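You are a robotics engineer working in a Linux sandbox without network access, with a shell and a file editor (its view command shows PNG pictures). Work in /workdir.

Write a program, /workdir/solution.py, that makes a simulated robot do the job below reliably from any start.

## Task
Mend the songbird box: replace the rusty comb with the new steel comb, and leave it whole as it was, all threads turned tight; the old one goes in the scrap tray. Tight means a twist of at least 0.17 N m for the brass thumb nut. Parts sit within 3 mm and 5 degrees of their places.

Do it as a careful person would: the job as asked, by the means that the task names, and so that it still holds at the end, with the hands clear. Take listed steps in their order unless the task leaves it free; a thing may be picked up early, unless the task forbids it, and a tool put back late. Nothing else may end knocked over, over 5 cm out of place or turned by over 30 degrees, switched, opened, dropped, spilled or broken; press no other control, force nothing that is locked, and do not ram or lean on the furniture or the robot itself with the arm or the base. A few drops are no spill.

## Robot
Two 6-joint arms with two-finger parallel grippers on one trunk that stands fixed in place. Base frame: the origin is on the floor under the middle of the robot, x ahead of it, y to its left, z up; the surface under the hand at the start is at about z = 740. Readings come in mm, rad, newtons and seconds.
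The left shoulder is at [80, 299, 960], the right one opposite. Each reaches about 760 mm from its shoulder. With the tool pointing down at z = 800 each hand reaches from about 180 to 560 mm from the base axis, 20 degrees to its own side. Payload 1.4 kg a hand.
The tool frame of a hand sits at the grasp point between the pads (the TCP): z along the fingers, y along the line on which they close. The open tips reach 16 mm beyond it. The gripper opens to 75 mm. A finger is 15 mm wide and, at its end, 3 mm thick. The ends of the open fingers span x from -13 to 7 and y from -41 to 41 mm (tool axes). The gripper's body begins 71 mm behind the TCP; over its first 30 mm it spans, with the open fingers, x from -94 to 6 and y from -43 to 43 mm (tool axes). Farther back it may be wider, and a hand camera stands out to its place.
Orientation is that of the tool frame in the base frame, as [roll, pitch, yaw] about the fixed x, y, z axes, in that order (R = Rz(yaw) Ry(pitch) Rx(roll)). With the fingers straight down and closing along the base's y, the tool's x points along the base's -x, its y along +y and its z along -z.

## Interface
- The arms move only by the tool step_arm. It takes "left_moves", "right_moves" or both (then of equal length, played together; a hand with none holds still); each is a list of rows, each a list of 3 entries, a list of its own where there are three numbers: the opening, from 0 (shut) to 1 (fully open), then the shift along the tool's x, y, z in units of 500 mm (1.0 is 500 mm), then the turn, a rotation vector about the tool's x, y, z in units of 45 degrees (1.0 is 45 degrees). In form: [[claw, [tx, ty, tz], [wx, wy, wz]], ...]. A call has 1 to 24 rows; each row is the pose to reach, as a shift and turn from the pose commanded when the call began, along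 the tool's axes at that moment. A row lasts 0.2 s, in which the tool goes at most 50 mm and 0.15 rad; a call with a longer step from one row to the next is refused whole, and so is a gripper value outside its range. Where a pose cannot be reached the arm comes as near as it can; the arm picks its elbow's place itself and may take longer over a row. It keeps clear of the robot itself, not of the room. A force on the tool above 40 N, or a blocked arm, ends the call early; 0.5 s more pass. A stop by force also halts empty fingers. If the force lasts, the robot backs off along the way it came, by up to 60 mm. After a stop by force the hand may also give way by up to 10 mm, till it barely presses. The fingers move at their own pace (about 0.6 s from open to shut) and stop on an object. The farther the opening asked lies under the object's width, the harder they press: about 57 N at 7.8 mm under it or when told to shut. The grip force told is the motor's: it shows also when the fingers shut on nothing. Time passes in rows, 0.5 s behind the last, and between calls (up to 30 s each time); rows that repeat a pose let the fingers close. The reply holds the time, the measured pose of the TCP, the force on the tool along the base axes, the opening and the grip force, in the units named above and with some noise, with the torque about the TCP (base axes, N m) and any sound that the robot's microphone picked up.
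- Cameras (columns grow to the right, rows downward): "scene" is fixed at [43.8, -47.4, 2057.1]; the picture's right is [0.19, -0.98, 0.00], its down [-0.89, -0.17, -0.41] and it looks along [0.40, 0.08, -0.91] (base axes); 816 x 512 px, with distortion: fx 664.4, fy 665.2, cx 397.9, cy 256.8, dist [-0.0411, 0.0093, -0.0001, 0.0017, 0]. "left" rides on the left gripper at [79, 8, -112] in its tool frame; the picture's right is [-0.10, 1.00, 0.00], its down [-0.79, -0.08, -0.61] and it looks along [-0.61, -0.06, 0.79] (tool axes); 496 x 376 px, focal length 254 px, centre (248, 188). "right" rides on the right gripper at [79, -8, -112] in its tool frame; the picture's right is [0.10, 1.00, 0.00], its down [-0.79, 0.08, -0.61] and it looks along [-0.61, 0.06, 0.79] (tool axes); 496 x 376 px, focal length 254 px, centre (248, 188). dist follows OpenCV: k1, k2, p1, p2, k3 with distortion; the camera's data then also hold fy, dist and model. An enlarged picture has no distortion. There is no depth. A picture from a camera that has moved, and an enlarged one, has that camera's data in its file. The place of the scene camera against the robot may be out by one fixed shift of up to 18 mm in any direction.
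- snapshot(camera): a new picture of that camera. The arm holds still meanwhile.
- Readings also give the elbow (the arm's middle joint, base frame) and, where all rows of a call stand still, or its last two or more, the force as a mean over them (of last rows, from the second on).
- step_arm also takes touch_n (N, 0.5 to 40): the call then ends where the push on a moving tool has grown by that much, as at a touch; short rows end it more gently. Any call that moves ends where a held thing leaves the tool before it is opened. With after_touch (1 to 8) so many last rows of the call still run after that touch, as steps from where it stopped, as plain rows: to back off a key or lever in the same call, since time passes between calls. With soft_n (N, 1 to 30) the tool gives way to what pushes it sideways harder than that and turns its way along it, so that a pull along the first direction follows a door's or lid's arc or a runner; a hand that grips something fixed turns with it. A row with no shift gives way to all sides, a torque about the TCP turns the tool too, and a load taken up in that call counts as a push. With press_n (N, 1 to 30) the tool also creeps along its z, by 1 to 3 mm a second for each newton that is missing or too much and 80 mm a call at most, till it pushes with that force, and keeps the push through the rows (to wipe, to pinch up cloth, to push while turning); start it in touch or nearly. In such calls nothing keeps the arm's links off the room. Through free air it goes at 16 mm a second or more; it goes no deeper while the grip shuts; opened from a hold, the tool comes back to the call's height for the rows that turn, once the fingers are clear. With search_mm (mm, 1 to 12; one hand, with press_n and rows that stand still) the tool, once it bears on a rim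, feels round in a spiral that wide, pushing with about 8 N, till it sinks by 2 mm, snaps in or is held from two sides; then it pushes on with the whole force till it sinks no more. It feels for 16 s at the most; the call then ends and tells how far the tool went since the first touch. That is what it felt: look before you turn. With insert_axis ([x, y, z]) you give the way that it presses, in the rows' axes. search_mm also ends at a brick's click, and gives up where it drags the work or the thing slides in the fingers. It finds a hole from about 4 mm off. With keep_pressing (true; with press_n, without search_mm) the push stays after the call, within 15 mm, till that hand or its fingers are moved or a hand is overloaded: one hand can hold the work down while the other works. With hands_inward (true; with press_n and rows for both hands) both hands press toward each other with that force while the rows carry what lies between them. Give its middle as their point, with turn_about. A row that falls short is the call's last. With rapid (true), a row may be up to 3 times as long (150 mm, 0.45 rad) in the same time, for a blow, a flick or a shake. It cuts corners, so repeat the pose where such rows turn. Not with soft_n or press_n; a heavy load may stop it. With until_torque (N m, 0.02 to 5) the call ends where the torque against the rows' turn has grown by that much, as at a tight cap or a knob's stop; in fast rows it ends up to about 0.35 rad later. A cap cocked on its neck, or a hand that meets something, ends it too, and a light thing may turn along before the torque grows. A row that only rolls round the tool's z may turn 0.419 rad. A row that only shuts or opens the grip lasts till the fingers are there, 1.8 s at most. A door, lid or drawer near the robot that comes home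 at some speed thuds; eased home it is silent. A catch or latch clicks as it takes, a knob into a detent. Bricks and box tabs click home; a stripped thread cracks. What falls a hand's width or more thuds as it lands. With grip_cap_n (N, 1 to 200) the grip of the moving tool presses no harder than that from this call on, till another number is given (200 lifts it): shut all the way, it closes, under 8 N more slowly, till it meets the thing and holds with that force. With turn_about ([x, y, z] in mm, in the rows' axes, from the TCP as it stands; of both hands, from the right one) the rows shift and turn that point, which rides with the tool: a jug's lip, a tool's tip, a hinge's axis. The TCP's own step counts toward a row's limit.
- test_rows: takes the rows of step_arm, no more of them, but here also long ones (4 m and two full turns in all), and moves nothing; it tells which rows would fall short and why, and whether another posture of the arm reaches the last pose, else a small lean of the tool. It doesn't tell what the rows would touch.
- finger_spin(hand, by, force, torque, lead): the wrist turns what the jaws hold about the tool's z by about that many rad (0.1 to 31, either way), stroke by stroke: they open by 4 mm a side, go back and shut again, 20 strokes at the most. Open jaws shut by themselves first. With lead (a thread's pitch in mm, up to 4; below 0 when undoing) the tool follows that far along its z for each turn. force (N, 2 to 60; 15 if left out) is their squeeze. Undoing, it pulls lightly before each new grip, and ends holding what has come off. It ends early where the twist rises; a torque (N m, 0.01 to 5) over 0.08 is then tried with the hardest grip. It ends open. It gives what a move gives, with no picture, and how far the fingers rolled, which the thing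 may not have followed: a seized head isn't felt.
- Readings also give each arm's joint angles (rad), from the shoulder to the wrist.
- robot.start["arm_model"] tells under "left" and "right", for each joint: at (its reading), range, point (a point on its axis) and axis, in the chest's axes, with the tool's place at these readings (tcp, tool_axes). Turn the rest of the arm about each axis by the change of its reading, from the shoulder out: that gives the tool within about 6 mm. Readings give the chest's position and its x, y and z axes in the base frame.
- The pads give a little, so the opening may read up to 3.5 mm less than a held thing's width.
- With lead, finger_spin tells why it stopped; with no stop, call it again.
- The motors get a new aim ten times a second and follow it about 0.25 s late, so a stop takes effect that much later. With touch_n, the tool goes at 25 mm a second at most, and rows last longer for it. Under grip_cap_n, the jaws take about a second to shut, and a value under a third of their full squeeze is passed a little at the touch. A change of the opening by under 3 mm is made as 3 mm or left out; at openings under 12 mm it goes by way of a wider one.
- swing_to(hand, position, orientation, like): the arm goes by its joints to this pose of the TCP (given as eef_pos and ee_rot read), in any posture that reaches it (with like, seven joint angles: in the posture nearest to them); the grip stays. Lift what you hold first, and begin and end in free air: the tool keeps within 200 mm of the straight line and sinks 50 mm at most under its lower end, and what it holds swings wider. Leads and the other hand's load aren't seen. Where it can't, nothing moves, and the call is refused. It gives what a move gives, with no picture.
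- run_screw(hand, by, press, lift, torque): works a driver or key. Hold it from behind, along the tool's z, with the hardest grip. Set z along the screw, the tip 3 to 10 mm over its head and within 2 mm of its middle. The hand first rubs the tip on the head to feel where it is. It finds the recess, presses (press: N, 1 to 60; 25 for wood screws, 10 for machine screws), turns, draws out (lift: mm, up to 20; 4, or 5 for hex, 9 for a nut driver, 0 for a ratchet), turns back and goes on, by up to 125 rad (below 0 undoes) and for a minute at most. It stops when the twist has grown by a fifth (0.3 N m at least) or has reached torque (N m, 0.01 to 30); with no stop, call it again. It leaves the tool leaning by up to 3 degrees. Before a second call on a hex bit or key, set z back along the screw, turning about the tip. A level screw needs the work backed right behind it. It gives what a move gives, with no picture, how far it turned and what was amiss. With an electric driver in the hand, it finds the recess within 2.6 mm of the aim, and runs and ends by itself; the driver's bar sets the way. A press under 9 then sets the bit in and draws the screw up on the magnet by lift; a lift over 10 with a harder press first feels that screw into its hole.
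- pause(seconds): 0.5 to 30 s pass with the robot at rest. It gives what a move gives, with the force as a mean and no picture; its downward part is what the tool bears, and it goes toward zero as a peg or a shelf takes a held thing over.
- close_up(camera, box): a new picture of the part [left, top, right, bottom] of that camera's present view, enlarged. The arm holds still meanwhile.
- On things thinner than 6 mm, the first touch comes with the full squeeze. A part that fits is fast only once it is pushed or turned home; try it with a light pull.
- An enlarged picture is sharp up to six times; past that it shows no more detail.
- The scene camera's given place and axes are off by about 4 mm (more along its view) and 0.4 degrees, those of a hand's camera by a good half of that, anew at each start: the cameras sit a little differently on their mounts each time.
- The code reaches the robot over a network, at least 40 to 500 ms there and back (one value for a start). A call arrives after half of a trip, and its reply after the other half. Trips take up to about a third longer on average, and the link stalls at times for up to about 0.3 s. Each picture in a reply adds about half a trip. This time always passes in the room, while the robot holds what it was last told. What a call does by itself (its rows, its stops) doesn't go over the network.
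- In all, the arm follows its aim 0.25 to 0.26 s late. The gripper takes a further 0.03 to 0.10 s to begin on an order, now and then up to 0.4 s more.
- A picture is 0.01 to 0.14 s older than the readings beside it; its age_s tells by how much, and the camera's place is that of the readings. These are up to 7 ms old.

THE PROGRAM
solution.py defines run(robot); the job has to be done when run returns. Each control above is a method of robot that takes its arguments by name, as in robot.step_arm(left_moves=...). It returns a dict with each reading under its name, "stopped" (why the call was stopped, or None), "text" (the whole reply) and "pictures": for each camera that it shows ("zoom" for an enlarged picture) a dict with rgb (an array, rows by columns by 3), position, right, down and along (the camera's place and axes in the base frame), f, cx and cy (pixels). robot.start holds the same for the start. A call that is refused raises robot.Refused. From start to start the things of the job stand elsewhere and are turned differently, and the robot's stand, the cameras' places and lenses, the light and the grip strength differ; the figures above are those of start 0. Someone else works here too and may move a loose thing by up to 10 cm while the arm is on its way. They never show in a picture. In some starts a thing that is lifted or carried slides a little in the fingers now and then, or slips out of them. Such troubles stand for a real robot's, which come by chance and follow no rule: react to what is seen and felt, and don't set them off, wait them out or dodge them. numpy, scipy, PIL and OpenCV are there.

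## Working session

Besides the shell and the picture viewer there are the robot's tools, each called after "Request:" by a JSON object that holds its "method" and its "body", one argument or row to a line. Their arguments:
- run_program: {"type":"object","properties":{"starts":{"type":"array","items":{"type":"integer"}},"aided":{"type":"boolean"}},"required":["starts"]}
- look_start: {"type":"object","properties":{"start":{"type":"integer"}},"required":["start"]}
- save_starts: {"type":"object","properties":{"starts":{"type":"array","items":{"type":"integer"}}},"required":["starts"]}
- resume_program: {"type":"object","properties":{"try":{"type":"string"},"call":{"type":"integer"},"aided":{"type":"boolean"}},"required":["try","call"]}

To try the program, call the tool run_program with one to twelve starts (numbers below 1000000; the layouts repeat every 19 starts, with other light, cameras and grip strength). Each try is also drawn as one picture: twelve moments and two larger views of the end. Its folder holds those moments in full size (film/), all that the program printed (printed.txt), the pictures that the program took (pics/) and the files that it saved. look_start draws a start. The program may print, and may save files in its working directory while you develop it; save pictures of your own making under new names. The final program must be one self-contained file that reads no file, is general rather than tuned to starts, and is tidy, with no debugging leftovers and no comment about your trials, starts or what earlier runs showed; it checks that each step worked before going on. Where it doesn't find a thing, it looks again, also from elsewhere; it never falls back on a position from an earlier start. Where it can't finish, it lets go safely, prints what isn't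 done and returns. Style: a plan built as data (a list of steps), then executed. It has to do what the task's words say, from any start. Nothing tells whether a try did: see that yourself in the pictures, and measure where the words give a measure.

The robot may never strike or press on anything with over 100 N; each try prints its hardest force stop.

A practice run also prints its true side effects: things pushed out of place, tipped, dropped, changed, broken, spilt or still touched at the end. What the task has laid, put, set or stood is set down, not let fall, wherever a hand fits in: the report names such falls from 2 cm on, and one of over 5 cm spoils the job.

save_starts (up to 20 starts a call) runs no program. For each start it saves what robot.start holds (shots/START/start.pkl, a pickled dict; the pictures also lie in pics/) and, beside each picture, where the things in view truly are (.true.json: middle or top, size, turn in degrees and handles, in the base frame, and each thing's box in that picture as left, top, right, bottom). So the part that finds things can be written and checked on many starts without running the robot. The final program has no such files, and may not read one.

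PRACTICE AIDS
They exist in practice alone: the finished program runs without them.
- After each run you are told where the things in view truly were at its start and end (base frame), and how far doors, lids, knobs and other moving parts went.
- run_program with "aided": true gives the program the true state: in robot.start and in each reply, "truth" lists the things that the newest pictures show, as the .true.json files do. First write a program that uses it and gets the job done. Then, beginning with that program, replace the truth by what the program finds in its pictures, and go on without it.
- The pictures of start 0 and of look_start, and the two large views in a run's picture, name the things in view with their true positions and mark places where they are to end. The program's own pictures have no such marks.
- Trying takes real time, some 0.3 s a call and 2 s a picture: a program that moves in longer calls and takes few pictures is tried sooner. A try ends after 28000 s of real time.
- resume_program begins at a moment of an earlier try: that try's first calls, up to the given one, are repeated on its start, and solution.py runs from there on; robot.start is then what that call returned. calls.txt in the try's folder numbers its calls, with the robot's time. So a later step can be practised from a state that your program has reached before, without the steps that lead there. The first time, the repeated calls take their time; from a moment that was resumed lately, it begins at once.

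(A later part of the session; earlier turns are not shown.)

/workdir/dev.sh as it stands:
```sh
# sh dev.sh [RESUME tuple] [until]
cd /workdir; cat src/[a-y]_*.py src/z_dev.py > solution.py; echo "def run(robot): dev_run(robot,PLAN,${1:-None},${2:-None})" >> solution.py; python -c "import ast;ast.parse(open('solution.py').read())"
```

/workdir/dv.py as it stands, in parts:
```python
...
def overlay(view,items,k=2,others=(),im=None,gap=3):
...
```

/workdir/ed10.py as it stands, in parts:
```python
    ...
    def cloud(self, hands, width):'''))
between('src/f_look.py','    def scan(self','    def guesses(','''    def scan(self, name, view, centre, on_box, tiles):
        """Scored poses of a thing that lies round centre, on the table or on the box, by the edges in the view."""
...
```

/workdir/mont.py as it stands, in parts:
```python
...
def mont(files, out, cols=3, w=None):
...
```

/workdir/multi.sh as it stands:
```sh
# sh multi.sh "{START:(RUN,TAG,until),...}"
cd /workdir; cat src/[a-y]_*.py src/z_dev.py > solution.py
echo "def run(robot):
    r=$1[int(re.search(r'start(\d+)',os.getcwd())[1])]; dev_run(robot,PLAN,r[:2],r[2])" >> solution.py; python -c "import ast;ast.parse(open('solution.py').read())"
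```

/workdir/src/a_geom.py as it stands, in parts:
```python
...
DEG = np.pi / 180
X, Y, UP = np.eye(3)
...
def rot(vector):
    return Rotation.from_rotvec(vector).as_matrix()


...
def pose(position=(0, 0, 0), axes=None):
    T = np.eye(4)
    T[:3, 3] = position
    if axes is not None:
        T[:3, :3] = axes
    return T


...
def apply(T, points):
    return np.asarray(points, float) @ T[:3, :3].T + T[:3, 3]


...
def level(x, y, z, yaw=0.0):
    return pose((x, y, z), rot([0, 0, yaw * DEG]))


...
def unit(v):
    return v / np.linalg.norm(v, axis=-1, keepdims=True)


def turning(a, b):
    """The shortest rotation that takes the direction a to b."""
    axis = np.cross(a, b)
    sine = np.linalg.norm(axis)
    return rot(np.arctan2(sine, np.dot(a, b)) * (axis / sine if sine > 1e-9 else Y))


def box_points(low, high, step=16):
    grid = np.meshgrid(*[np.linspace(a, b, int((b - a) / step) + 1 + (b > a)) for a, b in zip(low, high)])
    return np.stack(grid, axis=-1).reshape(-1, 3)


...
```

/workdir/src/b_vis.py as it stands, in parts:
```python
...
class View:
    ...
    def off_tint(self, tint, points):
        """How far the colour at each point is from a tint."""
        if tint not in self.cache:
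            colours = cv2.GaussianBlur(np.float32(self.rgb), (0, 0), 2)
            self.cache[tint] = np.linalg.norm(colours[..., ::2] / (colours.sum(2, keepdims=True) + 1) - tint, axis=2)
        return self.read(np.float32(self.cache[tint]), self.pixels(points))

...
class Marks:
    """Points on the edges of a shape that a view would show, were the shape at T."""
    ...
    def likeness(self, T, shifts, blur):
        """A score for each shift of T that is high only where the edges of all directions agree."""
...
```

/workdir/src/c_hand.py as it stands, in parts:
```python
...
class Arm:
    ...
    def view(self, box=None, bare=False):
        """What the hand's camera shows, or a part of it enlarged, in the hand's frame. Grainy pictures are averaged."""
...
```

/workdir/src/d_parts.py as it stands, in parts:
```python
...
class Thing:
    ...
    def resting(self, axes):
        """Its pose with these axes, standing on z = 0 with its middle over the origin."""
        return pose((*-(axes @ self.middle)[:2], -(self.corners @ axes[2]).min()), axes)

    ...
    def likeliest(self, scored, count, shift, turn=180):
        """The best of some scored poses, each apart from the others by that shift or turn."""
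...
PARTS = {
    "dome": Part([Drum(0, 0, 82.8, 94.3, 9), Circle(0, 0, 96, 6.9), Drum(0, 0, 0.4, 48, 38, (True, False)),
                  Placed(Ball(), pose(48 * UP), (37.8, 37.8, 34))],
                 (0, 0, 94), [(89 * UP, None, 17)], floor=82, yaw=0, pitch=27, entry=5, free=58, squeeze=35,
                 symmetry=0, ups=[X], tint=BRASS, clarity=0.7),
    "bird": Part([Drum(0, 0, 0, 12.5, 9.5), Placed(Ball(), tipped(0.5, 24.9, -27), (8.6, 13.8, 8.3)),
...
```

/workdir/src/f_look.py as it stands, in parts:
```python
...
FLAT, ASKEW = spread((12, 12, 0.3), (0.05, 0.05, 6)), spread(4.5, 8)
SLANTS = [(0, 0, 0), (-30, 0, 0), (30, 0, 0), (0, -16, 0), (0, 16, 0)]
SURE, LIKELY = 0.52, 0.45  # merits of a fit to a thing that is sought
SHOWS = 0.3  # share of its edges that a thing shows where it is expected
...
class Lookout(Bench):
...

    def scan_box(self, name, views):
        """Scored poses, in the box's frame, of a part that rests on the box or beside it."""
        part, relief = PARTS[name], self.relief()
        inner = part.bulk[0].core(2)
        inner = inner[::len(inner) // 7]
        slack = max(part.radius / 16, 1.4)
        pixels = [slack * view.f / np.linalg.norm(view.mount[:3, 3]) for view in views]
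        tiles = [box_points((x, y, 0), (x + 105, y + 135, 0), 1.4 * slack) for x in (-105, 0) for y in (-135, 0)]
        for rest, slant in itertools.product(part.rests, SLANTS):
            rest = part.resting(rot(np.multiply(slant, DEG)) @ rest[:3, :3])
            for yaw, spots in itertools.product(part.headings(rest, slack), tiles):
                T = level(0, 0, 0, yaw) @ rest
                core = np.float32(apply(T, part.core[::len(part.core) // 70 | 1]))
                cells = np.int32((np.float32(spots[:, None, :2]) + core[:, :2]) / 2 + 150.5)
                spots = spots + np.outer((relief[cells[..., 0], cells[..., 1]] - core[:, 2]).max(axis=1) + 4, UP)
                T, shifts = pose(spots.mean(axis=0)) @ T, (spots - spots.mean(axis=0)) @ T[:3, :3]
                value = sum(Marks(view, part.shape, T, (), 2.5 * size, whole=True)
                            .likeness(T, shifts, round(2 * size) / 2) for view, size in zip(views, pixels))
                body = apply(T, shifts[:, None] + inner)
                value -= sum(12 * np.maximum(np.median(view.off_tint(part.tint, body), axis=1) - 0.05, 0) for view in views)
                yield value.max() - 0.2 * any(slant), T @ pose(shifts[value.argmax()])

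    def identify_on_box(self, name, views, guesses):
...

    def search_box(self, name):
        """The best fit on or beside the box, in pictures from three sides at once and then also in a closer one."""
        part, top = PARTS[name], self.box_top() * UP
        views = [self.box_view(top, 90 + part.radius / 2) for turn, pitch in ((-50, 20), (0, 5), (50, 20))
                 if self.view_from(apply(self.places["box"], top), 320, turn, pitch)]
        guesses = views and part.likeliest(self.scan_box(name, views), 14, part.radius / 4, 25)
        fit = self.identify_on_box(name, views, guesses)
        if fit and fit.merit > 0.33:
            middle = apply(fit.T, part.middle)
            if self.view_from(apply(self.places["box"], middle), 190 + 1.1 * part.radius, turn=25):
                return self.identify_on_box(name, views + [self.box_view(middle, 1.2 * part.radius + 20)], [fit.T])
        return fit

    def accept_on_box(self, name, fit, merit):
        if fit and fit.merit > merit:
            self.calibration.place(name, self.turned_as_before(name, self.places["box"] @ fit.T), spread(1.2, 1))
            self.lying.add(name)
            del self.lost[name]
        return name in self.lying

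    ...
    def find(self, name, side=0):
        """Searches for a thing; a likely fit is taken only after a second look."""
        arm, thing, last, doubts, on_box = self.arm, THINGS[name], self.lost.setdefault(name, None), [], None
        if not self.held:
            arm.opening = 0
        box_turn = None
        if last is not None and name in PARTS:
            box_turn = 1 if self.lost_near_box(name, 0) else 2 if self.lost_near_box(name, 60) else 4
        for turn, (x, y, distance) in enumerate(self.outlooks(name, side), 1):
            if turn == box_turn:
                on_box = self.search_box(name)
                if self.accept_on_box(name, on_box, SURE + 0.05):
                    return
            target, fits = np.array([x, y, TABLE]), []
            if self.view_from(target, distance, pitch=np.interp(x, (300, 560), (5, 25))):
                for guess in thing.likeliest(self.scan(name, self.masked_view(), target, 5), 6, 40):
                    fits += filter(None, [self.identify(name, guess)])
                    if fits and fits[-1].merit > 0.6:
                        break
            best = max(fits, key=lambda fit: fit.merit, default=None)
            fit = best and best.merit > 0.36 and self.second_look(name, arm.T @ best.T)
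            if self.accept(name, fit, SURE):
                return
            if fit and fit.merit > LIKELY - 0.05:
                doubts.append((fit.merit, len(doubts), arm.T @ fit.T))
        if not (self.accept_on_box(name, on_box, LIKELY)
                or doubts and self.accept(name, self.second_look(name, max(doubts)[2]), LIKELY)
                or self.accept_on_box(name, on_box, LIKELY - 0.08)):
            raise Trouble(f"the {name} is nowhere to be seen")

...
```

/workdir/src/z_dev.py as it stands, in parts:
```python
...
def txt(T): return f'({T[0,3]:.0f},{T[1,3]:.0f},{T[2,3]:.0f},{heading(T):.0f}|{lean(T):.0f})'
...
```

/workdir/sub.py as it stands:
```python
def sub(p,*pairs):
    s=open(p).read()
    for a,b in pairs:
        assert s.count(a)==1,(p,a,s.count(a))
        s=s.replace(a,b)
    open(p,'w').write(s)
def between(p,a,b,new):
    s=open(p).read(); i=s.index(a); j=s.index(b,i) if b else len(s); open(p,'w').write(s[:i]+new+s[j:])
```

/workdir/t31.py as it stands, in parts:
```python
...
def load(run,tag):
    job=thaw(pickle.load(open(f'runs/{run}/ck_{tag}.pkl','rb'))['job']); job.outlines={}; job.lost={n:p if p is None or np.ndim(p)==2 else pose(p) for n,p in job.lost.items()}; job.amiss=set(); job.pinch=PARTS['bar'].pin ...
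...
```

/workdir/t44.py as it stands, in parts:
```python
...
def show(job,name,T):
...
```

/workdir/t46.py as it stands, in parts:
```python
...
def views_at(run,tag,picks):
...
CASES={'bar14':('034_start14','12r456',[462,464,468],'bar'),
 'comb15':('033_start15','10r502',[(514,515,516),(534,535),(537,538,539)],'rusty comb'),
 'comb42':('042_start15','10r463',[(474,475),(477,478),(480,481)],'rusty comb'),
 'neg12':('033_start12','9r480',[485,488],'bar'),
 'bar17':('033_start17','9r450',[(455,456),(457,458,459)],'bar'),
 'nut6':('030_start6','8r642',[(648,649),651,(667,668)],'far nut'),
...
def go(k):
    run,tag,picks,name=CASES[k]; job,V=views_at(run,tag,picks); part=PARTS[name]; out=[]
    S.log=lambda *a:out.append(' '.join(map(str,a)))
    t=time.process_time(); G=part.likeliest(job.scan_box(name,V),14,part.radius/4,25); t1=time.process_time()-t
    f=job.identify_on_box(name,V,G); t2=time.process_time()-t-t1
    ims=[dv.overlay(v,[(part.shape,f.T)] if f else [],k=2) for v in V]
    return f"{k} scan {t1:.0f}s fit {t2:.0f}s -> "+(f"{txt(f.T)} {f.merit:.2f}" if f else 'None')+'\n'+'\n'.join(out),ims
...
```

```bash
cd /workdir && cat > t48.py <<'E'
from t46 import *
run,tag,picks,name=CASES['comb42']; job,V=views_at(run,tag,picks); part=PARTS[name]
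rng=np.random.default_rng(0); R=[]
sh=box_points((-8,-8,-8),(8,8,8),4)
for r in Rotation.random(5000,random_state=1).as_matrix():
    T=pose((23,21,62),r)@pose(-part.middle)
    v=sum(Marks(w,part.shape,T,(),8,whole=True).likeness(T,sh@r,4) for w in V); R.append((v.max(),T@pose(sh[v.argmax()]@r)))
G=part.likeliest(R,14,8,20); out=[]
S.log=lambda *a:out.append(' '.join(map(str,a)))
f=job.identify_on_box(name,V,G); print('\n'.join(out)); print(txt(f.T),f.merit,apply(f.T,part.middle),f.T[2,:3])
dv.mont([dv.overlay(v,[(part.shape,f.T)],k=2) for v in V],'v/a.png',3,620)
E
timeout 570 python t48.py | cut -c1-110
```

```text
    guess on box (40,36,52,150|140) -> (40,35,49,146|135) 0.25 -0 515 True
    guess on box (26,33,66,110|147) -> (26,34,67,115|139) 0.16 6 606 True
    guess on box (35,34,58,131|139) -> (34,33,61,146|138) 0.24 -1 542 True
    guess on box (12,19,76,-37|138) -> (11,20,80,-52|137) 0.26 8 459 True
    guess on box (14,21,66,128|40) -> (17,20,65,130|41) 0.23 4 431 True
    guess on box (24,24,67,-28|127) -> (24,22,66,-38|117) 0.27 5 360 True
    guess on box (32,25,47,-59|61) -> (31,23,48,-62|60) 0.25 4 505 True
    guess on box (35,21,68,-66|142) -> (35,20,67,-108|142) 0.66 109 492 True
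    guess on box (23,26,57,178|134) -> (22,25,59,168|129) 0.25 6 524 True
    guess on box (16,17,80,-105|144) -> (19,19,82,-86|138) 0.28 9 504 True
    guess on box (15,20,47,8|108) -> (15,23,49,21|113) 0.35 13 486 True
    guess on box (22,22,73,117|77) -> (19,23,72,106|66) -0.64 -12 448 True
    guess on box (17,30,47,123|84) -> (16,29,48,116|74) 0.29 15 488 True
    guess on box (28,16,60,-122|41) -> (30,14,58,-120|38) 0.44 52 434 True
(35,20,67,-108|142) 0.6550593412430396 [22.89 21.12 61.78] [-0.61  0.05 -0.79]
```

View /workdir/v/a.png

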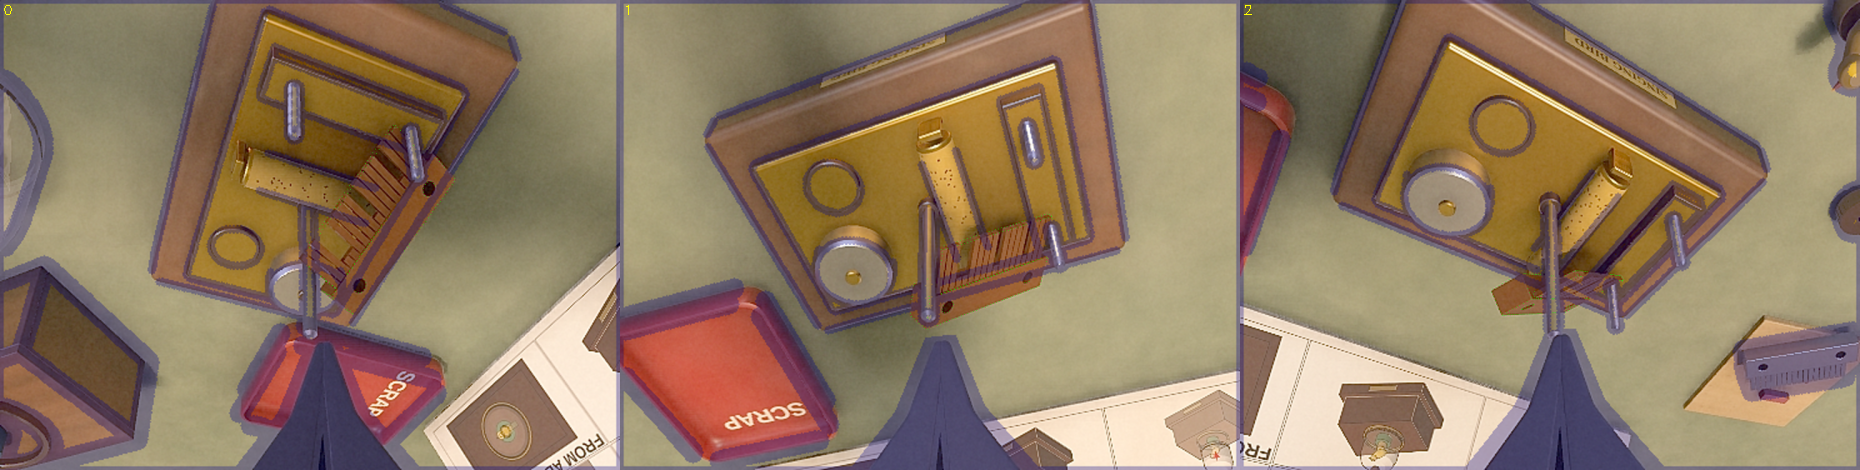

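```bash
cd /workdir && python - <<'E'
from sub import *
sub('src/f_look.py',
("SLANTS = [(0, 0, 0), (-30, 0, 0), (30, 0, 0), (0, -16, 0), (0, 16, 0)]\n",
"""SLANTS = [(0, 0), (-30, 0), (30, 0), (0, -16), (0, 16)]
ODD_SLANTS = [(across, side * along) for side in (-1, 1)
              for along, rolls in ((8, (-15, 15)), (24, (-30, -10, 10, 30)), (39, (-20, 0, 20))) for across in rolls]
"""),
("    def scan_box(self, name, views):","    def scan_box(self, name, views, slants):"),
("""        for rest, slant in itertools.product(part.rests, SLANTS):
            rest = part.resting(rot(np.multiply(slant, DEG)) @ rest[:3, :3])
""","""        for rest, (across, along) in itertools.product(part.rests, slants):
            rest = part.resting(rot(along * DEG * Y) @ rot(across * DEG * X) @ rest[:3, :3])
"""),
("""                value -= sum(12 * np.maximum(np.median(view.off_tint(part.tint, body), axis=1) - 0.05, 0) for view in views)
                yield value.max() - 0.2 * any(slant), T @ pose(shifts[value.argmax()])
""","""                for view in views:
                    value -= 12 * np.maximum(np.median(view.off_tint(part.tint, body), axis=1) - 0.05, 0)
                yield value.max() - 0.2 * bool(across or along), T @ pose(shifts[value.argmax()])
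"""),
("    def search_box(self, name):","    def search_box(self, name, slants):"),
("part.likeliest(self.scan_box(name, views), 14,","part.likeliest(self.scan_box(name, views, slants), 14,"),
("on_box = self.search_box(name)","on_box = self.search_box(name, SLANTS)"),
("""                or self.accept_on_box(name, on_box, LIKELY - 0.08)):
""","""                or box_turn and self.accept_on_box(name, self.search_box(name, ODD_SLANTS), LIKELY)
                or self.accept_on_box(name, on_box, LIKELY - 0.08)):
"""))
sub('t46.py',("job.scan_box(name,V)","job.scan_box(name,V,ODD_SLANTS if os.environ.get('ODD') else SLANTS)"))
E
sh dev.sh; ODD=1 timeout 575 python t46.py comb42 comb15 | cut -c1-110 | awk '/scan/ || $(NF-3)>0.35'
```

```text
comb42 scan 191s fit 4s -> (-10,28,56,174|101) 0.32
comb15 scan 196s fit 4s -> (37,19,67,-117|142) 0.62
    guess on box (40,18,65,-116|141) -> (37,19,67,-117|142) 0.62 105 490 True
    guess on box (36,10,57,-116|39) -> (34,11,57,-116|38) 0.52 77 494 True
    guess on box (52,22,42,-152|39) -> (55,22,38,-153|45) 0.36 -2 417 True
```

```bash
cd /workdir && timeout 575 python t46.py bar14 neg12 bar17 nut6 bird4 cover5 cover7 neg9 | cut -c1-110 | grep scan; cat > t47.py <<'E'
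from t44 import *
j=load('042_start15','10r463'); part=PARTS['rusty comb']
import t46
R=Rotation.from_rotvec
E
python - <<'E'
import sys; sys.path.insert(0,'/workdir')
from t44 import *
j=load('033_start15','10r463'); part=PARTS['rusty comb']
# true pose rebuilt from the fit: row z = (-0.61,0.05,-0.79), origin-middle offset
best=None
for yaw in np.arange(0,360,1.):
    R=level(0,0,0,yaw)[:3,:3]@turning(unit(np.array([-0.61,0.05,-0.79])),UP); T=pose((22.9,21.1,61.8),R)@pose(-part.middle)
    e=np.linalg.norm(T[:3,3]-[35,20,67])
    if best is None or e<best[0]: best=(e,T)
print(best[0]); show(j,'rusty comb',j.places['box']@best[1])
E
```

```text
bar14 scan 35s fit 3s -> (-4,33,42,1|5) 0.63
neg12 scan 24s fit 2s -> (-6,67,41,-176|113) 0.55
bar17 scan 26s fit 2s -> (-35,31,54,178|83) 0.61
nut6 scan 96s fit 2s -> (9,39,48,-11|21) 0.44
bird4 scan 53s fit 2s -> (-13,26,104,27|91) 0.55
cover5 scan 24s fit 6s -> (-16,-18,55,-172|20) 0.64
cover7 scan 14s fit 5s -> (-21,-23,56,-12|20) 0.47
neg9 scan 36s fit 3s -> (-23,105,-1,-5|1) 0.72
0.5262557392645116
rusty comb (573,212,807,-106|142) buried False plaus True
  right ('(561,216,813,-114|177)p-0 b-3 f66', 40.5, 13) 0s
  shove None 2s
```

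```bash
cd /workdir && python - <<'E'
from sub import *
sub('src/f_look.py',("part.likeliest(self.scan_box(name, views, slants), 14,","part.likeliest(self.scan_box(name, views, slants), 3 * len(slants),"))
sub('t46.py',("else SLANTS),14,","else SLANTS),54 if os.environ.get('ODD') else 15,"))
E
sh dev.sh; ODD=1 timeout 575 python t46.py comb42 neg12 | cut -c1-110 | awk '/scan/ || $(NF-3)>0.4'; sh multi.sh "{12:('033_start12','9r480',10),15:('033_start15','10r463',11)}"; awk 'length>120 && !/#dev$/{print FILENAME": "FNR": "length}' src/[a-y]*.py
```

```text
comb42 scan 207s fit 13s -> (35,20,67,-108|142) 0.66
    guess on box (32,14,57,-116|39) -> (32,13,57,-117|38) 0.56 85 428 True
    guess on box (13,18,59,67|43) -> (12,19,59,68|43) 0.46 54 369 True
    guess on box (36,18,65,-116|141) -> (35,20,67,-108|142) 0.66 111 495 True
neg12 scan 97s fit 8s -> (-14,78,44,8|67) 0.62
    guess on box (-10,77,45,-10|75) -> (-10,78,44,-8|67) 0.61 42 225 True
    guess on box (0,25,56,-10|75) -> (-1,28,55,-18|56) 0.49 27 282 True
    guess on box (-10,68,46,-170|105) -> (-7,69,46,-168|113) 0.59 40 219 True
    guess on box (-2,84,62,-53|75) -> (-7,85,59,-35|70) 0.53 25 260 True
    guess on box (-14,17,62,176|105) -> (-10,22,61,-156|125) 0.46 31 311 True
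    guess on box (-43,41,55,-74|99) -> (-47,40,53,-68|117) 0.47 22 312 True
    guess on box (-52,42,55,61|81) -> (-55,41,51,73|70) 0.41 48 363 True
    guess on box (-16,79,56,-133|105) -> (-17,74,56,-139|114) 0.49 21 185 True
    guess on box (-11,84,62,45|75) -> (-12,85,61,41|66) 0.54 28 234 True
    guess on box (-0,80,38,-3|75) -> (-2,76,38,-5|67) 0.57 39 198 True
    guess on box (0,68,46,-170|105) -> (-3,68,44,-175|113) 0.59 39 201 True
    guess on box (-20,81,55,-31|81) -> (-19,82,53,-34|71) 0.42 26 278 True
    guess on box (-15,90,47,-10|63) -> (-15,88,46,-25|68) 0.46 19 379 True
    guess on box (-1,87,54,39|63) -> (-3,82,54,32|66) 0.49 21 216 True
    guess on box (-15,80,45,24|75) -> (-14,78,44,8|67) 0.58 43 231 True
    guess on box (-50,45,63,-56|105) -> (-50,42,58,-47|117) 0.48 27 336 True
    guess on box (3,75,63,-140|105) -> (2,76,61,-144|114) 0.62 23 179 True
```

Request:
{"method": "resume_program", "body": {
  "try": "033_start12",
  "call": 480
}}

```text
start 12: the program ran to its end; ended at 987 s after 39 calls; force stops 0; side effects: none; picture: runs/043_start12/film.png
truly, at the start (base frame, mm): songbird box middle [480.0, 240.0, 800.0], turned -90.0 degrees; steel comb middle [583.0, 485.0, 752.0], turned 157.0 degrees; walnut cover middle [480.0, 240.0, 808.0], turned -90.0 degrees; clear dome middle [480.0, 240.0, 882.0], turned -90.0 degrees; yellow bird middle [480.0, 244.0, 871.0], turned -90.0 degrees; scrap tray top [557.0, 21.0, 744.0], turned -79.0 degrees; scrap tray middle [557.0, 21.0, 751.0], turned -79.0 degrees; spares board middle [527.0, 449.0, 746.0], turned -104.0 degrees
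truly, at the end (base frame, mm): songbird box middle [480.0, 240.0, 800.0], turned -90.0 degrees; steel comb middle [584.0, 485.0, 752.0], turned 157.0 degrees; clamp bar middle [297.0, 234.0, 744.0], turned -165.0 degrees; walnut cover middle [337.0, -35.0, 782.0], turned -141.0 degrees; clear dome middle [380.0, 417.0, 788.0], turned 75.0 degrees; brass thumb nut middle [351.0, 296.0, 747.0], turned -73.0 degrees; brass thumb nut middle [474.0, 473.0, 753.0], turned -89.0 degrees; yellow bird middle [348.0, 144.0, 760.0], turned -58.0 degrees; rusty comb middle [480.0, 284.0, 787.0], turned -90.0 degrees; scrap tray top [557.0, 21.0, 744.0], turned -79.0 degrees; spares board middle [528.0, 449.0, 746.0], turned -104.0 degrees; scrap tray middle [557.0, 21.0, 751.0], turned -79.0 degrees
done
```

Request:
{"method": "resume_program", "body": {
  "try": "033_start15",
  "call": 463
}}

```text
start 15: the program ran to its end; ended at 1572 s after 401 calls; force stops 0; side effects: none; picture: runs/044_start15/film.png
truly, at the start (base frame, mm): songbird box middle [530.0, 190.0, 800.0], turned -90.0 degrees; steel comb middle [579.0, 433.0, 756.0], turned 45.0 degrees; walnut cover middle [530.0, 190.0, 808.0], turned -90.0 degrees; clear dome middle [530.0, 190.0, 882.0], turned -90.0 degrees; yellow bird middle [530.0, 194.0, 871.0], turned -90.0 degrees; scrap tray top [622.0, 15.0, 744.0], turned -93.0 degrees; scrap tray middle [622.0, 15.0, 751.0], turned -93.0 degrees
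truly, at the end (base frame, mm): songbird box middle [530.0, 190.0, 800.0], turned -90.0 degrees; steel comb middle [579.0, 433.0, 756.0], turned 45.0 degrees; clamp bar middle [439.0, 448.0, 744.0], turned -68.0 degrees; walnut cover middle [382.0, -32.0, 782.0], turned -136.0 degrees; clear dome middle [365.0, 148.0, 788.0], turned -116.0 degrees; brass thumb nut middle [465.0, 357.0, 747.0], turned -62.0 degrees; brass thumb nut middle [390.0, 358.0, 747.0], turned -63.0 degrees; rusty comb middle [621.0, 12.0, 750.0], turned -117.0 degrees; scrap tray top [622.0, 15.0, 744.0], turned -93.0 degrees; scrap tray middle [622.0, 15.0, 751.0], turned -93.0 degrees; songbird leaflet middle [822.0, 182.0, 873.0], turned -92.0 degrees; spares board middle [609.0, 444.0, 746.0], turned -77.0 degrees
put the rusty comb in the scrap tray: None
put the rusty comb in the scrap tray: the upturned comb slipped out of the fingers
done
```

```bash
cd /workdir; f=runs/044_start15/dbg.txt; grep -n "TROUBLE\|== step\|righting\|parking\|lower\|heard\|tray_spot" $f | cut -c1-150 | sed 's/ F=.* w=/ w=/'; grep -n "guess on box" $f | awk '$(NF-3)>0.44' | cut -c1-110
```

```text
1:== step 10r463 at call 463 real 0s cpu 1s: recover
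1210:!! TROUBLE the rusty comb is nowhere to be seen
1211:== step 10 at call 620 real 974s cpu 566s: put the rusty comb in the scrap tray
1215:  tray_spot -> (635,26,744,-26|0) hand -27 0.0s
1219:  tray_spot -> (637,27,744,-26|0) hand -26 0.0s
1220:!! TROUBLE put the rusty comb in the scrap tray None Traceback (most recent call last):
1225:    self.set_down(self.tray_spot(PARTS[name], self.hold))
1232:== step 10r627 at call 627 real 984s cpu 567s: recover
2399:  righting_grasp -> ('(562,217,813,65|177)', 40.5, 13) 0.1s
2417:  parking -> (320,390,741,79|2) hand 79 0.9s
2424:  lower [] -> 0.2220979861581327
2443:!! TROUBLE put the rusty comb in the scrap tray the upturned comb slipped out of the fingers 
2444:== step 10r821 at call 821 real 2130s cpu 1155s: recover
2503:  tray_spot -> (632,17,744,-26|0) hand -26 0.0s
2507:  tray_spot -> (632,17,744,-26|0) hand -26 0.0s
2513:  lower [] -> -0.3496914132939537
2519:== step 11 at call 864 real 2234s cpu 1177s: end
1186:    guess on box (32,14,57,-116|39) -> (32,13,57,-117|38) 0.54 85 431 True
1199:    guess on box (13,18,59,67|43) -> (12,19,59,68|43) 0.46 51 386 True
2363:    guess on box (31,13,57,-124|39) -> (32,12,57,-117|38) 0.57 86 433 True
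2389:    guess on box (36,18,65,-116|141) -> (35,20,67,-108|142) 0.66 114 493 True
2390:    guess on box (13,18,59,67|43) -> (12,19,59,67|43) 0.46 51 375 True
2398:    guess on box (35,20,67,-108|142) -> (35,20,68,-107|142) 0.65 160 786 True
```

```bash
cd /workdir; sed -n 2425,2443p runs/044_start15/dbg.txt | grep -v grain | sed 's/ F=.* w=/ w=/' | cut -c1-140; sed -n 2444,2519p runs/044_start15/dbg.txt | grep -v "grain\|guess" | sed 's/ F=.* w=/ w=/' | cut -c1-120 | sed -n 5,24p
```

```text
#803 3r  t=1489 p=[316.9, 387.4, 763.6] w=40.5 
#804 3r  t=1490 p=[317.1, 386.6, 763.7] w=51.4 
#805 4r  t=1491 p=[317.2, 386.3, 784.3] w=51.4 
  sight upturned comb fit23 pic[261] share=0.75 n=487 d=[-0.28 -0.39  0.1  -0.    0.01 -0.47]
#808 16r  t=1496 p=[306.8, 355.8, 801.6] w=54.6 
  sight upturned comb fit24 pic[262] share=0.68 n=527 d=[ 1.18 -0.51 -2.18  0.09 -0.16  0.26]
#810 5r  t=1497 p=[306.0, 357.4, 766.4] w=54.6 
  sight upturned comb fit25 pic[264] share=0.62 n=575 d=[ 1.06  0.15 -0.23  0.1  -0.01  0.05]
#813 4r  t=1499 p=[307.0, 358.4, 755.5] w=54.6 
  sight upturned comb fit26 pic[267] share=0.60 n=584 d=[0.52 0.18 0.18 0.1  0.02 0.06]
#817 2r  t=1501 p=[306.6, 361.0, 755.7] w=54.6 
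#818 3r  t=1502 p=[306.7, 361.0, 755.6] w=40.1 
#819 6r  t=1504 p=[303.1, 360.5, 766.0] w=40.1 
#820 3r  t=1505 p=[306.1, 359.7, 780.4] w=0.0 stopped in row 3 (left hand): the held thing left the tool; the commanded pose is now the meas
#821 3r  t=1506 p=[306.1, 359.9, 780.4] w=0.0 
!! TROUBLE put the rusty comb in the scrap tray the upturned comb slipped out of the fingers 
#825 15r  t=1515 p=[250.4, 379.0, 981.2] w=0.0 
#829 12r  t=1535 p=[268.7, 386.3, 845.0] w=0.0 
  sight upturned comb fit27 pic[271] share=0.68 n=353 d=[-0.4   0.39 -1.14  0.16 -0.   -2.51]
#831 19r  t=1543 p=[300.5, 351.5, 797.9] w=54.0 
  sight upturned comb fit28 pic[272] share=0.66 n=531 d=[ 0.02 -1.2  -1.47  0.11 -0.19  0.18]
#833 5r  t=1544 p=[303.3, 349.7, 766.4] w=54.0 
  sight upturned comb fit29 pic[274] share=0.64 n=575 d=[ 0.46 -0.23 -0.09  0.12 -0.05  0.05]
#836 4r  t=1546 p=[302.1, 349.7, 754.4] w=54.0 
  sight upturned comb fit30 pic[277] share=0.62 n=588 d=[ 0.11  0.03  0.24  0.01 -0.02 -0.05]
#840 2r  t=1548 p=[302.1, 350.6, 754.6] w=54.0 
#841 3r  t=1549 p=[302.0, 350.9, 754.7] w=40.1 
#842 5r  t=1551 p=[299.4, 350.2, 763.9] w=40.1 
#843 3r  t=1552 p=[298.9, 350.5, 777.1] w=40.1 
  inspect upturned comb fit31 pic[278] share=0.66 n=457 d=[ 0.71  0.03  0.27  0.17 -0.06 -0.01]
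#845 24r  t=1558 p=[524.2, 89.6, 889.8] w=40.1 
#846 6r  t=1560 p=[533.5, 31.0, 842.2] w=40.1 
  sight tray fit32 pic[281] share=0.63 n=102 d=[ 0.61  0.29  0.25 -0.   -0.05  0.06]
  tray_spot -> (632,17,744,-26|0) hand -26 0.0s
#850 7r  t=1562 p=[592.4, 29.4, 797.8] w=40.1 
  sight tray fit33 pic[283] share=0.53 n=188 d=[ 0.91  1.27  0.04  0.04 -0.03  0.03]
```

```bash
cd /workdir && sh dev.sh && rm -rf old/src_ctx11b && cp -r src old/src_ctx11b; tail -1 solution.py
```

```text
def run(robot): dev_run(robot,PLAN,None,None)
```

Request:
{"method": "run_program", "body": {
  "starts": [166,167,168,169,170,171,172,173]
}}

```text
start 166: the program ran to its end; ended at 1368 s after 1010 calls; force stops 0; side effects: none; picture: runs/045_start166/film.png
truly, at the start (base frame, mm): songbird box middle [530.0, 190.0, 800.0], turned -90.0 degrees; steel comb middle [595.0, 500.0, 752.0], turned -114.0 degrees; walnut cover middle [530.0, 190.0, 808.0], turned -90.0 degrees; clear dome middle [530.0, 190.0, 882.0], turned -90.0 degrees; yellow bird middle [530.0, 194.0, 871.0], turned -90.0 degrees; scrap tray top [607.0, 1.0, 744.0], turned -90.0 degrees; scrap tray middle [607.0, 1.0, 751.0], turned -90.0 degrees
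truly, at the end (base frame, mm): songbird box middle [529.0, 191.0, 800.0], turned -91.0 degrees; walnut cover middle [528.0, 191.0, 808.0], turned -90.0 degrees; clear dome middle [528.0, 191.0, 882.0], turned -90.0 degrees; yellow bird middle [529.0, 195.0, 871.0], turned -89.0 degrees; rusty comb middle [606.0, 1.0, 750.0], turned -118.0 degrees; scrap tray top [607.0, 1.0, 744.0], turned -90.0 degrees; spares board middle [615.0, 448.0, 746.0], turned -76.0 degrees
done

start 167: the program ran to its end; ended at 1263 s after 758 calls; force stops 0; side effects: none; picture: runs/045_start167/film.png
truly, at the start (base frame, mm): songbird box middle [530.0, 190.0, 800.0], turned -90.0 degrees; steel comb middle [579.0, 433.0, 756.0], turned 45.0 degrees; walnut cover middle [530.0, 190.0, 808.0], turned -90.0 degrees; clear dome middle [530.0, 190.0, 882.0], turned -90.0 degrees; yellow bird middle [530.0, 194.0, 871.0], turned -90.0 degrees; scrap tray middle [622.0, 15.0, 751.0], turned -93.0 degrees
truly, at the end (base frame, mm): songbird box middle [529.0, 191.0, 800.0], turned -90.0 degrees; walnut cover middle [528.0, 191.0, 808.0], turned -90.0 degrees; clear dome middle [529.0, 191.0, 882.0], turned -90.0 degrees; yellow bird middle [529.0, 195.0, 871.0], turned -89.0 degrees; rusty comb middle [622.0, 12.0, 750.0], turned -117.0 degrees; scrap tray top [622.0, 15.0, 744.0], turned -93.0 degrees; spares board middle [609.0, 444.0, 746.0], turned -77.0 degrees
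take the bar off: the bar slipped out of the fingers
done

start 168: the program ran to its end; ended at 1076 s after 616 calls; force stops 0; side effects: none; picture: runs/045_start168/film.png
truly, at the start (base frame, mm): songbird box middle [480.0, 190.0, 800.0], turned -90.0 degrees; steel comb middle [531.0, 407.0, 757.0], turned -36.0 degrees; walnut cover middle [480.0, 190.0, 808.0], turned -90.0 degrees; clear dome middle [480.0, 190.0, 882.0], turned -90.0 degrees; yellow bird middle [480.0, 194.0, 871.0], turned -90.0 degrees; scrap tray top [546.0, -18.0, 744.0], turned -80.0 degrees; scrap tray middle [546.0, -18.0, 751.0], turned -80.0 degrees; spares board middle [569.0, 423.0, 746.0], turned -99.0 degrees
truly, at the end (base frame, mm): songbird box middle [479.0, 191.0, 800.0], turned -90.0 degrees; walnut cover middle [478.0, 192.0, 808.0], turned -90.0 degrees; clear dome middle [479.0, 192.0, 882.0], turned -90.0 degrees; yellow bird middle [479.0, 195.0, 871.0], turned -88.0 degrees; rusty comb middle [544.0, -17.0, 750.0], turned -122.0 degrees; scrap tray top [546.0, -18.0, 744.0], turned -80.0 degrees; spares board middle [569.0, 423.0, 746.0], turned -99.0 degrees
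done

start 169: the program ran to its end; ended at 1430 s after 755 calls; force stops 0; side effects: none; picture: runs/045_start169/film.png
truly, at the start (base frame, mm): songbird box middle [530.0, 190.0, 800.0], turned -90.0 degrees; steel comb middle [682.0, 463.0, 749.0], turned 78.0 degrees; walnut cover middle [530.0, 190.0, 808.0], turned -90.0 degrees; clear dome middle [530.0, 190.0, 882.0], turned -90.0 degrees; yellow bird middle [530.0, 194.0, 871.0], turned -90.0 degrees; scrap tray top [608.0, -25.0, 744.0], turned -90.0 degrees; scrap tray middle [608.0, -25.0, 751.0], turned -90.0 degrees; spares board middle [586.0, 442.0, 746.0], turned -55.0 degrees
truly, at the end (base frame, mm): songbird box middle [530.0, 191.0, 800.0], turned -90.0 degrees; walnut cover middle [530.0, 191.0, 808.0], turned -89.0 degrees; clear dome middle [531.0, 191.0, 882.0], turned -89.0 degrees; yellow bird middle [530.0, 194.0, 871.0], turned -87.0 degrees; rusty comb middle [605.0, -23.0, 750.0], turned -120.0 degrees; scrap tray top [608.0, -25.0, 744.0], turned -90.0 degrees; spares board middle [586.0, 442.0, 746.0], turned -55.0 degrees
unscrew the near nut: the near nut slipped out of the fingers
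done

start 170: the program ran to its end; ended at 1332 s after 714 calls; force stops 0; side effects: none; picture: runs/045_start170/film.png
truly, at the start (base frame, mm): songbird box middle [530.0, 190.0, 800.0], turned -90.0 degrees; steel comb middle [592.0, 410.0, 758.0], turned 157.0 degrees; walnut cover middle [530.0, 190.0, 808.0], turned -90.0 degrees; clear dome middle [530.0, 190.0, 882.0], turned -90.0 degrees; yellow bird middle [530.0, 194.0, 871.0], turned -90.0 degrees; scrap tray top [615.0, -23.0, 744.0], turned -87.0 degrees; scrap tray middle [615.0, -23.0, 751.0], turned -87.0 degrees
truly, at the end (base frame, mm): songbird box middle [530.0, 190.0, 800.0], turned -90.0 degrees; walnut cover middle [529.0, 191.0, 808.0], turned -90.0 degrees; clear dome middle [530.0, 192.0, 882.0], turned -90.0 degrees; yellow bird middle [530.0, 194.0, 871.0], turned -88.0 degrees; rusty comb middle [614.0, -24.0, 750.0], turned -122.0 degrees; scrap tray top [615.0, -23.0, 744.0], turned -87.0 degrees; spares board middle [625.0, 429.0, 746.0], turned -86.0 degrees
done

start 171: the program ran to its end; ended at 1548 s after 1043 calls; force stops 0; side effects: none; picture: runs/045_start171/film.png
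truly, at the start (base frame, mm): songbird box middle [530.0, 190.0, 800.0], turned -90.0 degrees; steel comb middle [621.0, 390.0, 752.0], turned -130.0 degrees; walnut cover middle [530.0, 190.0, 808.0], turned -90.0 degrees; clear dome middle [530.0, 190.0, 882.0], turned -90.0 degrees; yellow bird middle [530.0, 194.0, 871.0], turned -90.0 degrees; scrap tray top [592.0, -16.0, 744.0], turned -95.0 degrees; scrap tray middle [592.0, -16.0, 751.0], turned -95.0 degrees
truly, at the end (base frame, mm): songbird box middle [529.0, 191.0, 800.0], turned -90.0 degrees; walnut cover middle [528.0, 190.0, 808.0], turned -89.0 degrees; clear dome middle [529.0, 190.0, 882.0], turned -90.0 degrees; yellow bird middle [529.0, 195.0, 871.0], turned -88.0 degrees; rusty comb middle [590.0, -15.0, 750.0], turned -121.0 degrees; scrap tray top [592.0, -16.0, 744.0], turned -95.0 degrees; spares board middle [611.0, 437.0, 746.0], turned -94.0 degrees
take the bar off: the bar slipped out of the fingers
turn the far nut on tight: the far nut slipped out of the fingers
done

start 172: the program ran to its end; ended at 1151 s after 749 calls; force stops 0; side effects: none; picture: runs/045_start172/film.png
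truly, at the start (base frame, mm): songbird box middle [530.0, 140.0, 800.0], turned -90.0 degrees; steel comb middle [655.0, 306.0, 746.0], turned 74.0 degrees; walnut cover middle [530.0, 140.0, 808.0], turned -90.0 degrees; clear dome middle [530.0, 140.0, 882.0], turned -90.0 degrees; yellow bird middle [530.0, 144.0, 871.0], turned -90.0 degrees; scrap tray top [610.0, -45.0, 744.0], turned -93.0 degrees; scrap tray middle [610.0, -45.0, 751.0], turned -93.0 degrees
truly, at the end (base frame, mm): songbird box middle [530.0, 140.0, 800.0], turned -90.0 degrees; walnut cover middle [529.0, 141.0, 808.0], turned -90.0 degrees; clear dome middle [530.0, 141.0, 882.0], turned -90.0 degrees; yellow bird middle [530.0, 144.0, 871.0], turned -89.0 degrees; rusty comb middle [604.0, -39.0, 750.0], turned -122.0 degrees; scrap tray top [610.0, -45.0, 744.0], turned -93.0 degrees; spares board middle [568.0, 373.0, 746.0], turned -113.0 degrees
take the bar off: something is in the way of the bar
put the cover on: the cover is not where it was
done

start 173: the program ran to its end; ended at 1428 s after 718 calls; force stops 0; side effects: none; picture: runs/045_start173/film.png
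truly, at the start (base frame, mm): songbird box middle [530.0, 140.0, 800.0], turned -90.0 degrees; steel comb middle [617.0, 384.0, 754.0], turned -50.0 degrees; walnut cover middle [530.0, 140.0, 808.0], turned -90.0 degrees; clear dome middle [530.0, 140.0, 882.0], turned -90.0 degrees; yellow bird middle [530.0, 144.0, 871.0], turned -90.0 degrees; scrap tray top [602.0, -69.0, 744.0], turned -101.0 degrees; scrap tray middle [602.0, -69.0, 751.0], turned -101.0 degrees; spares board middle [584.0, 354.0, 746.0], turned -128.0 degrees
truly, at the end (base frame, mm): songbird box middle [530.0, 140.0, 800.0], turned -90.0 degrees; walnut cover middle [530.0, 140.0, 808.0], turned -90.0 degrees; clear dome middle [531.0, 140.0, 882.0], turned -89.0 degrees; yellow bird middle [530.0, 144.0, 871.0], turned -88.0 degrees; rusty comb middle [599.0, -72.0, 750.0], turned -125.0 degrees; scrap tray top [602.0, -69.0, 744.0], turned -101.0 degrees; spares board middle [584.0, 354.0, 746.0], turned -128.0 degrees
done
```

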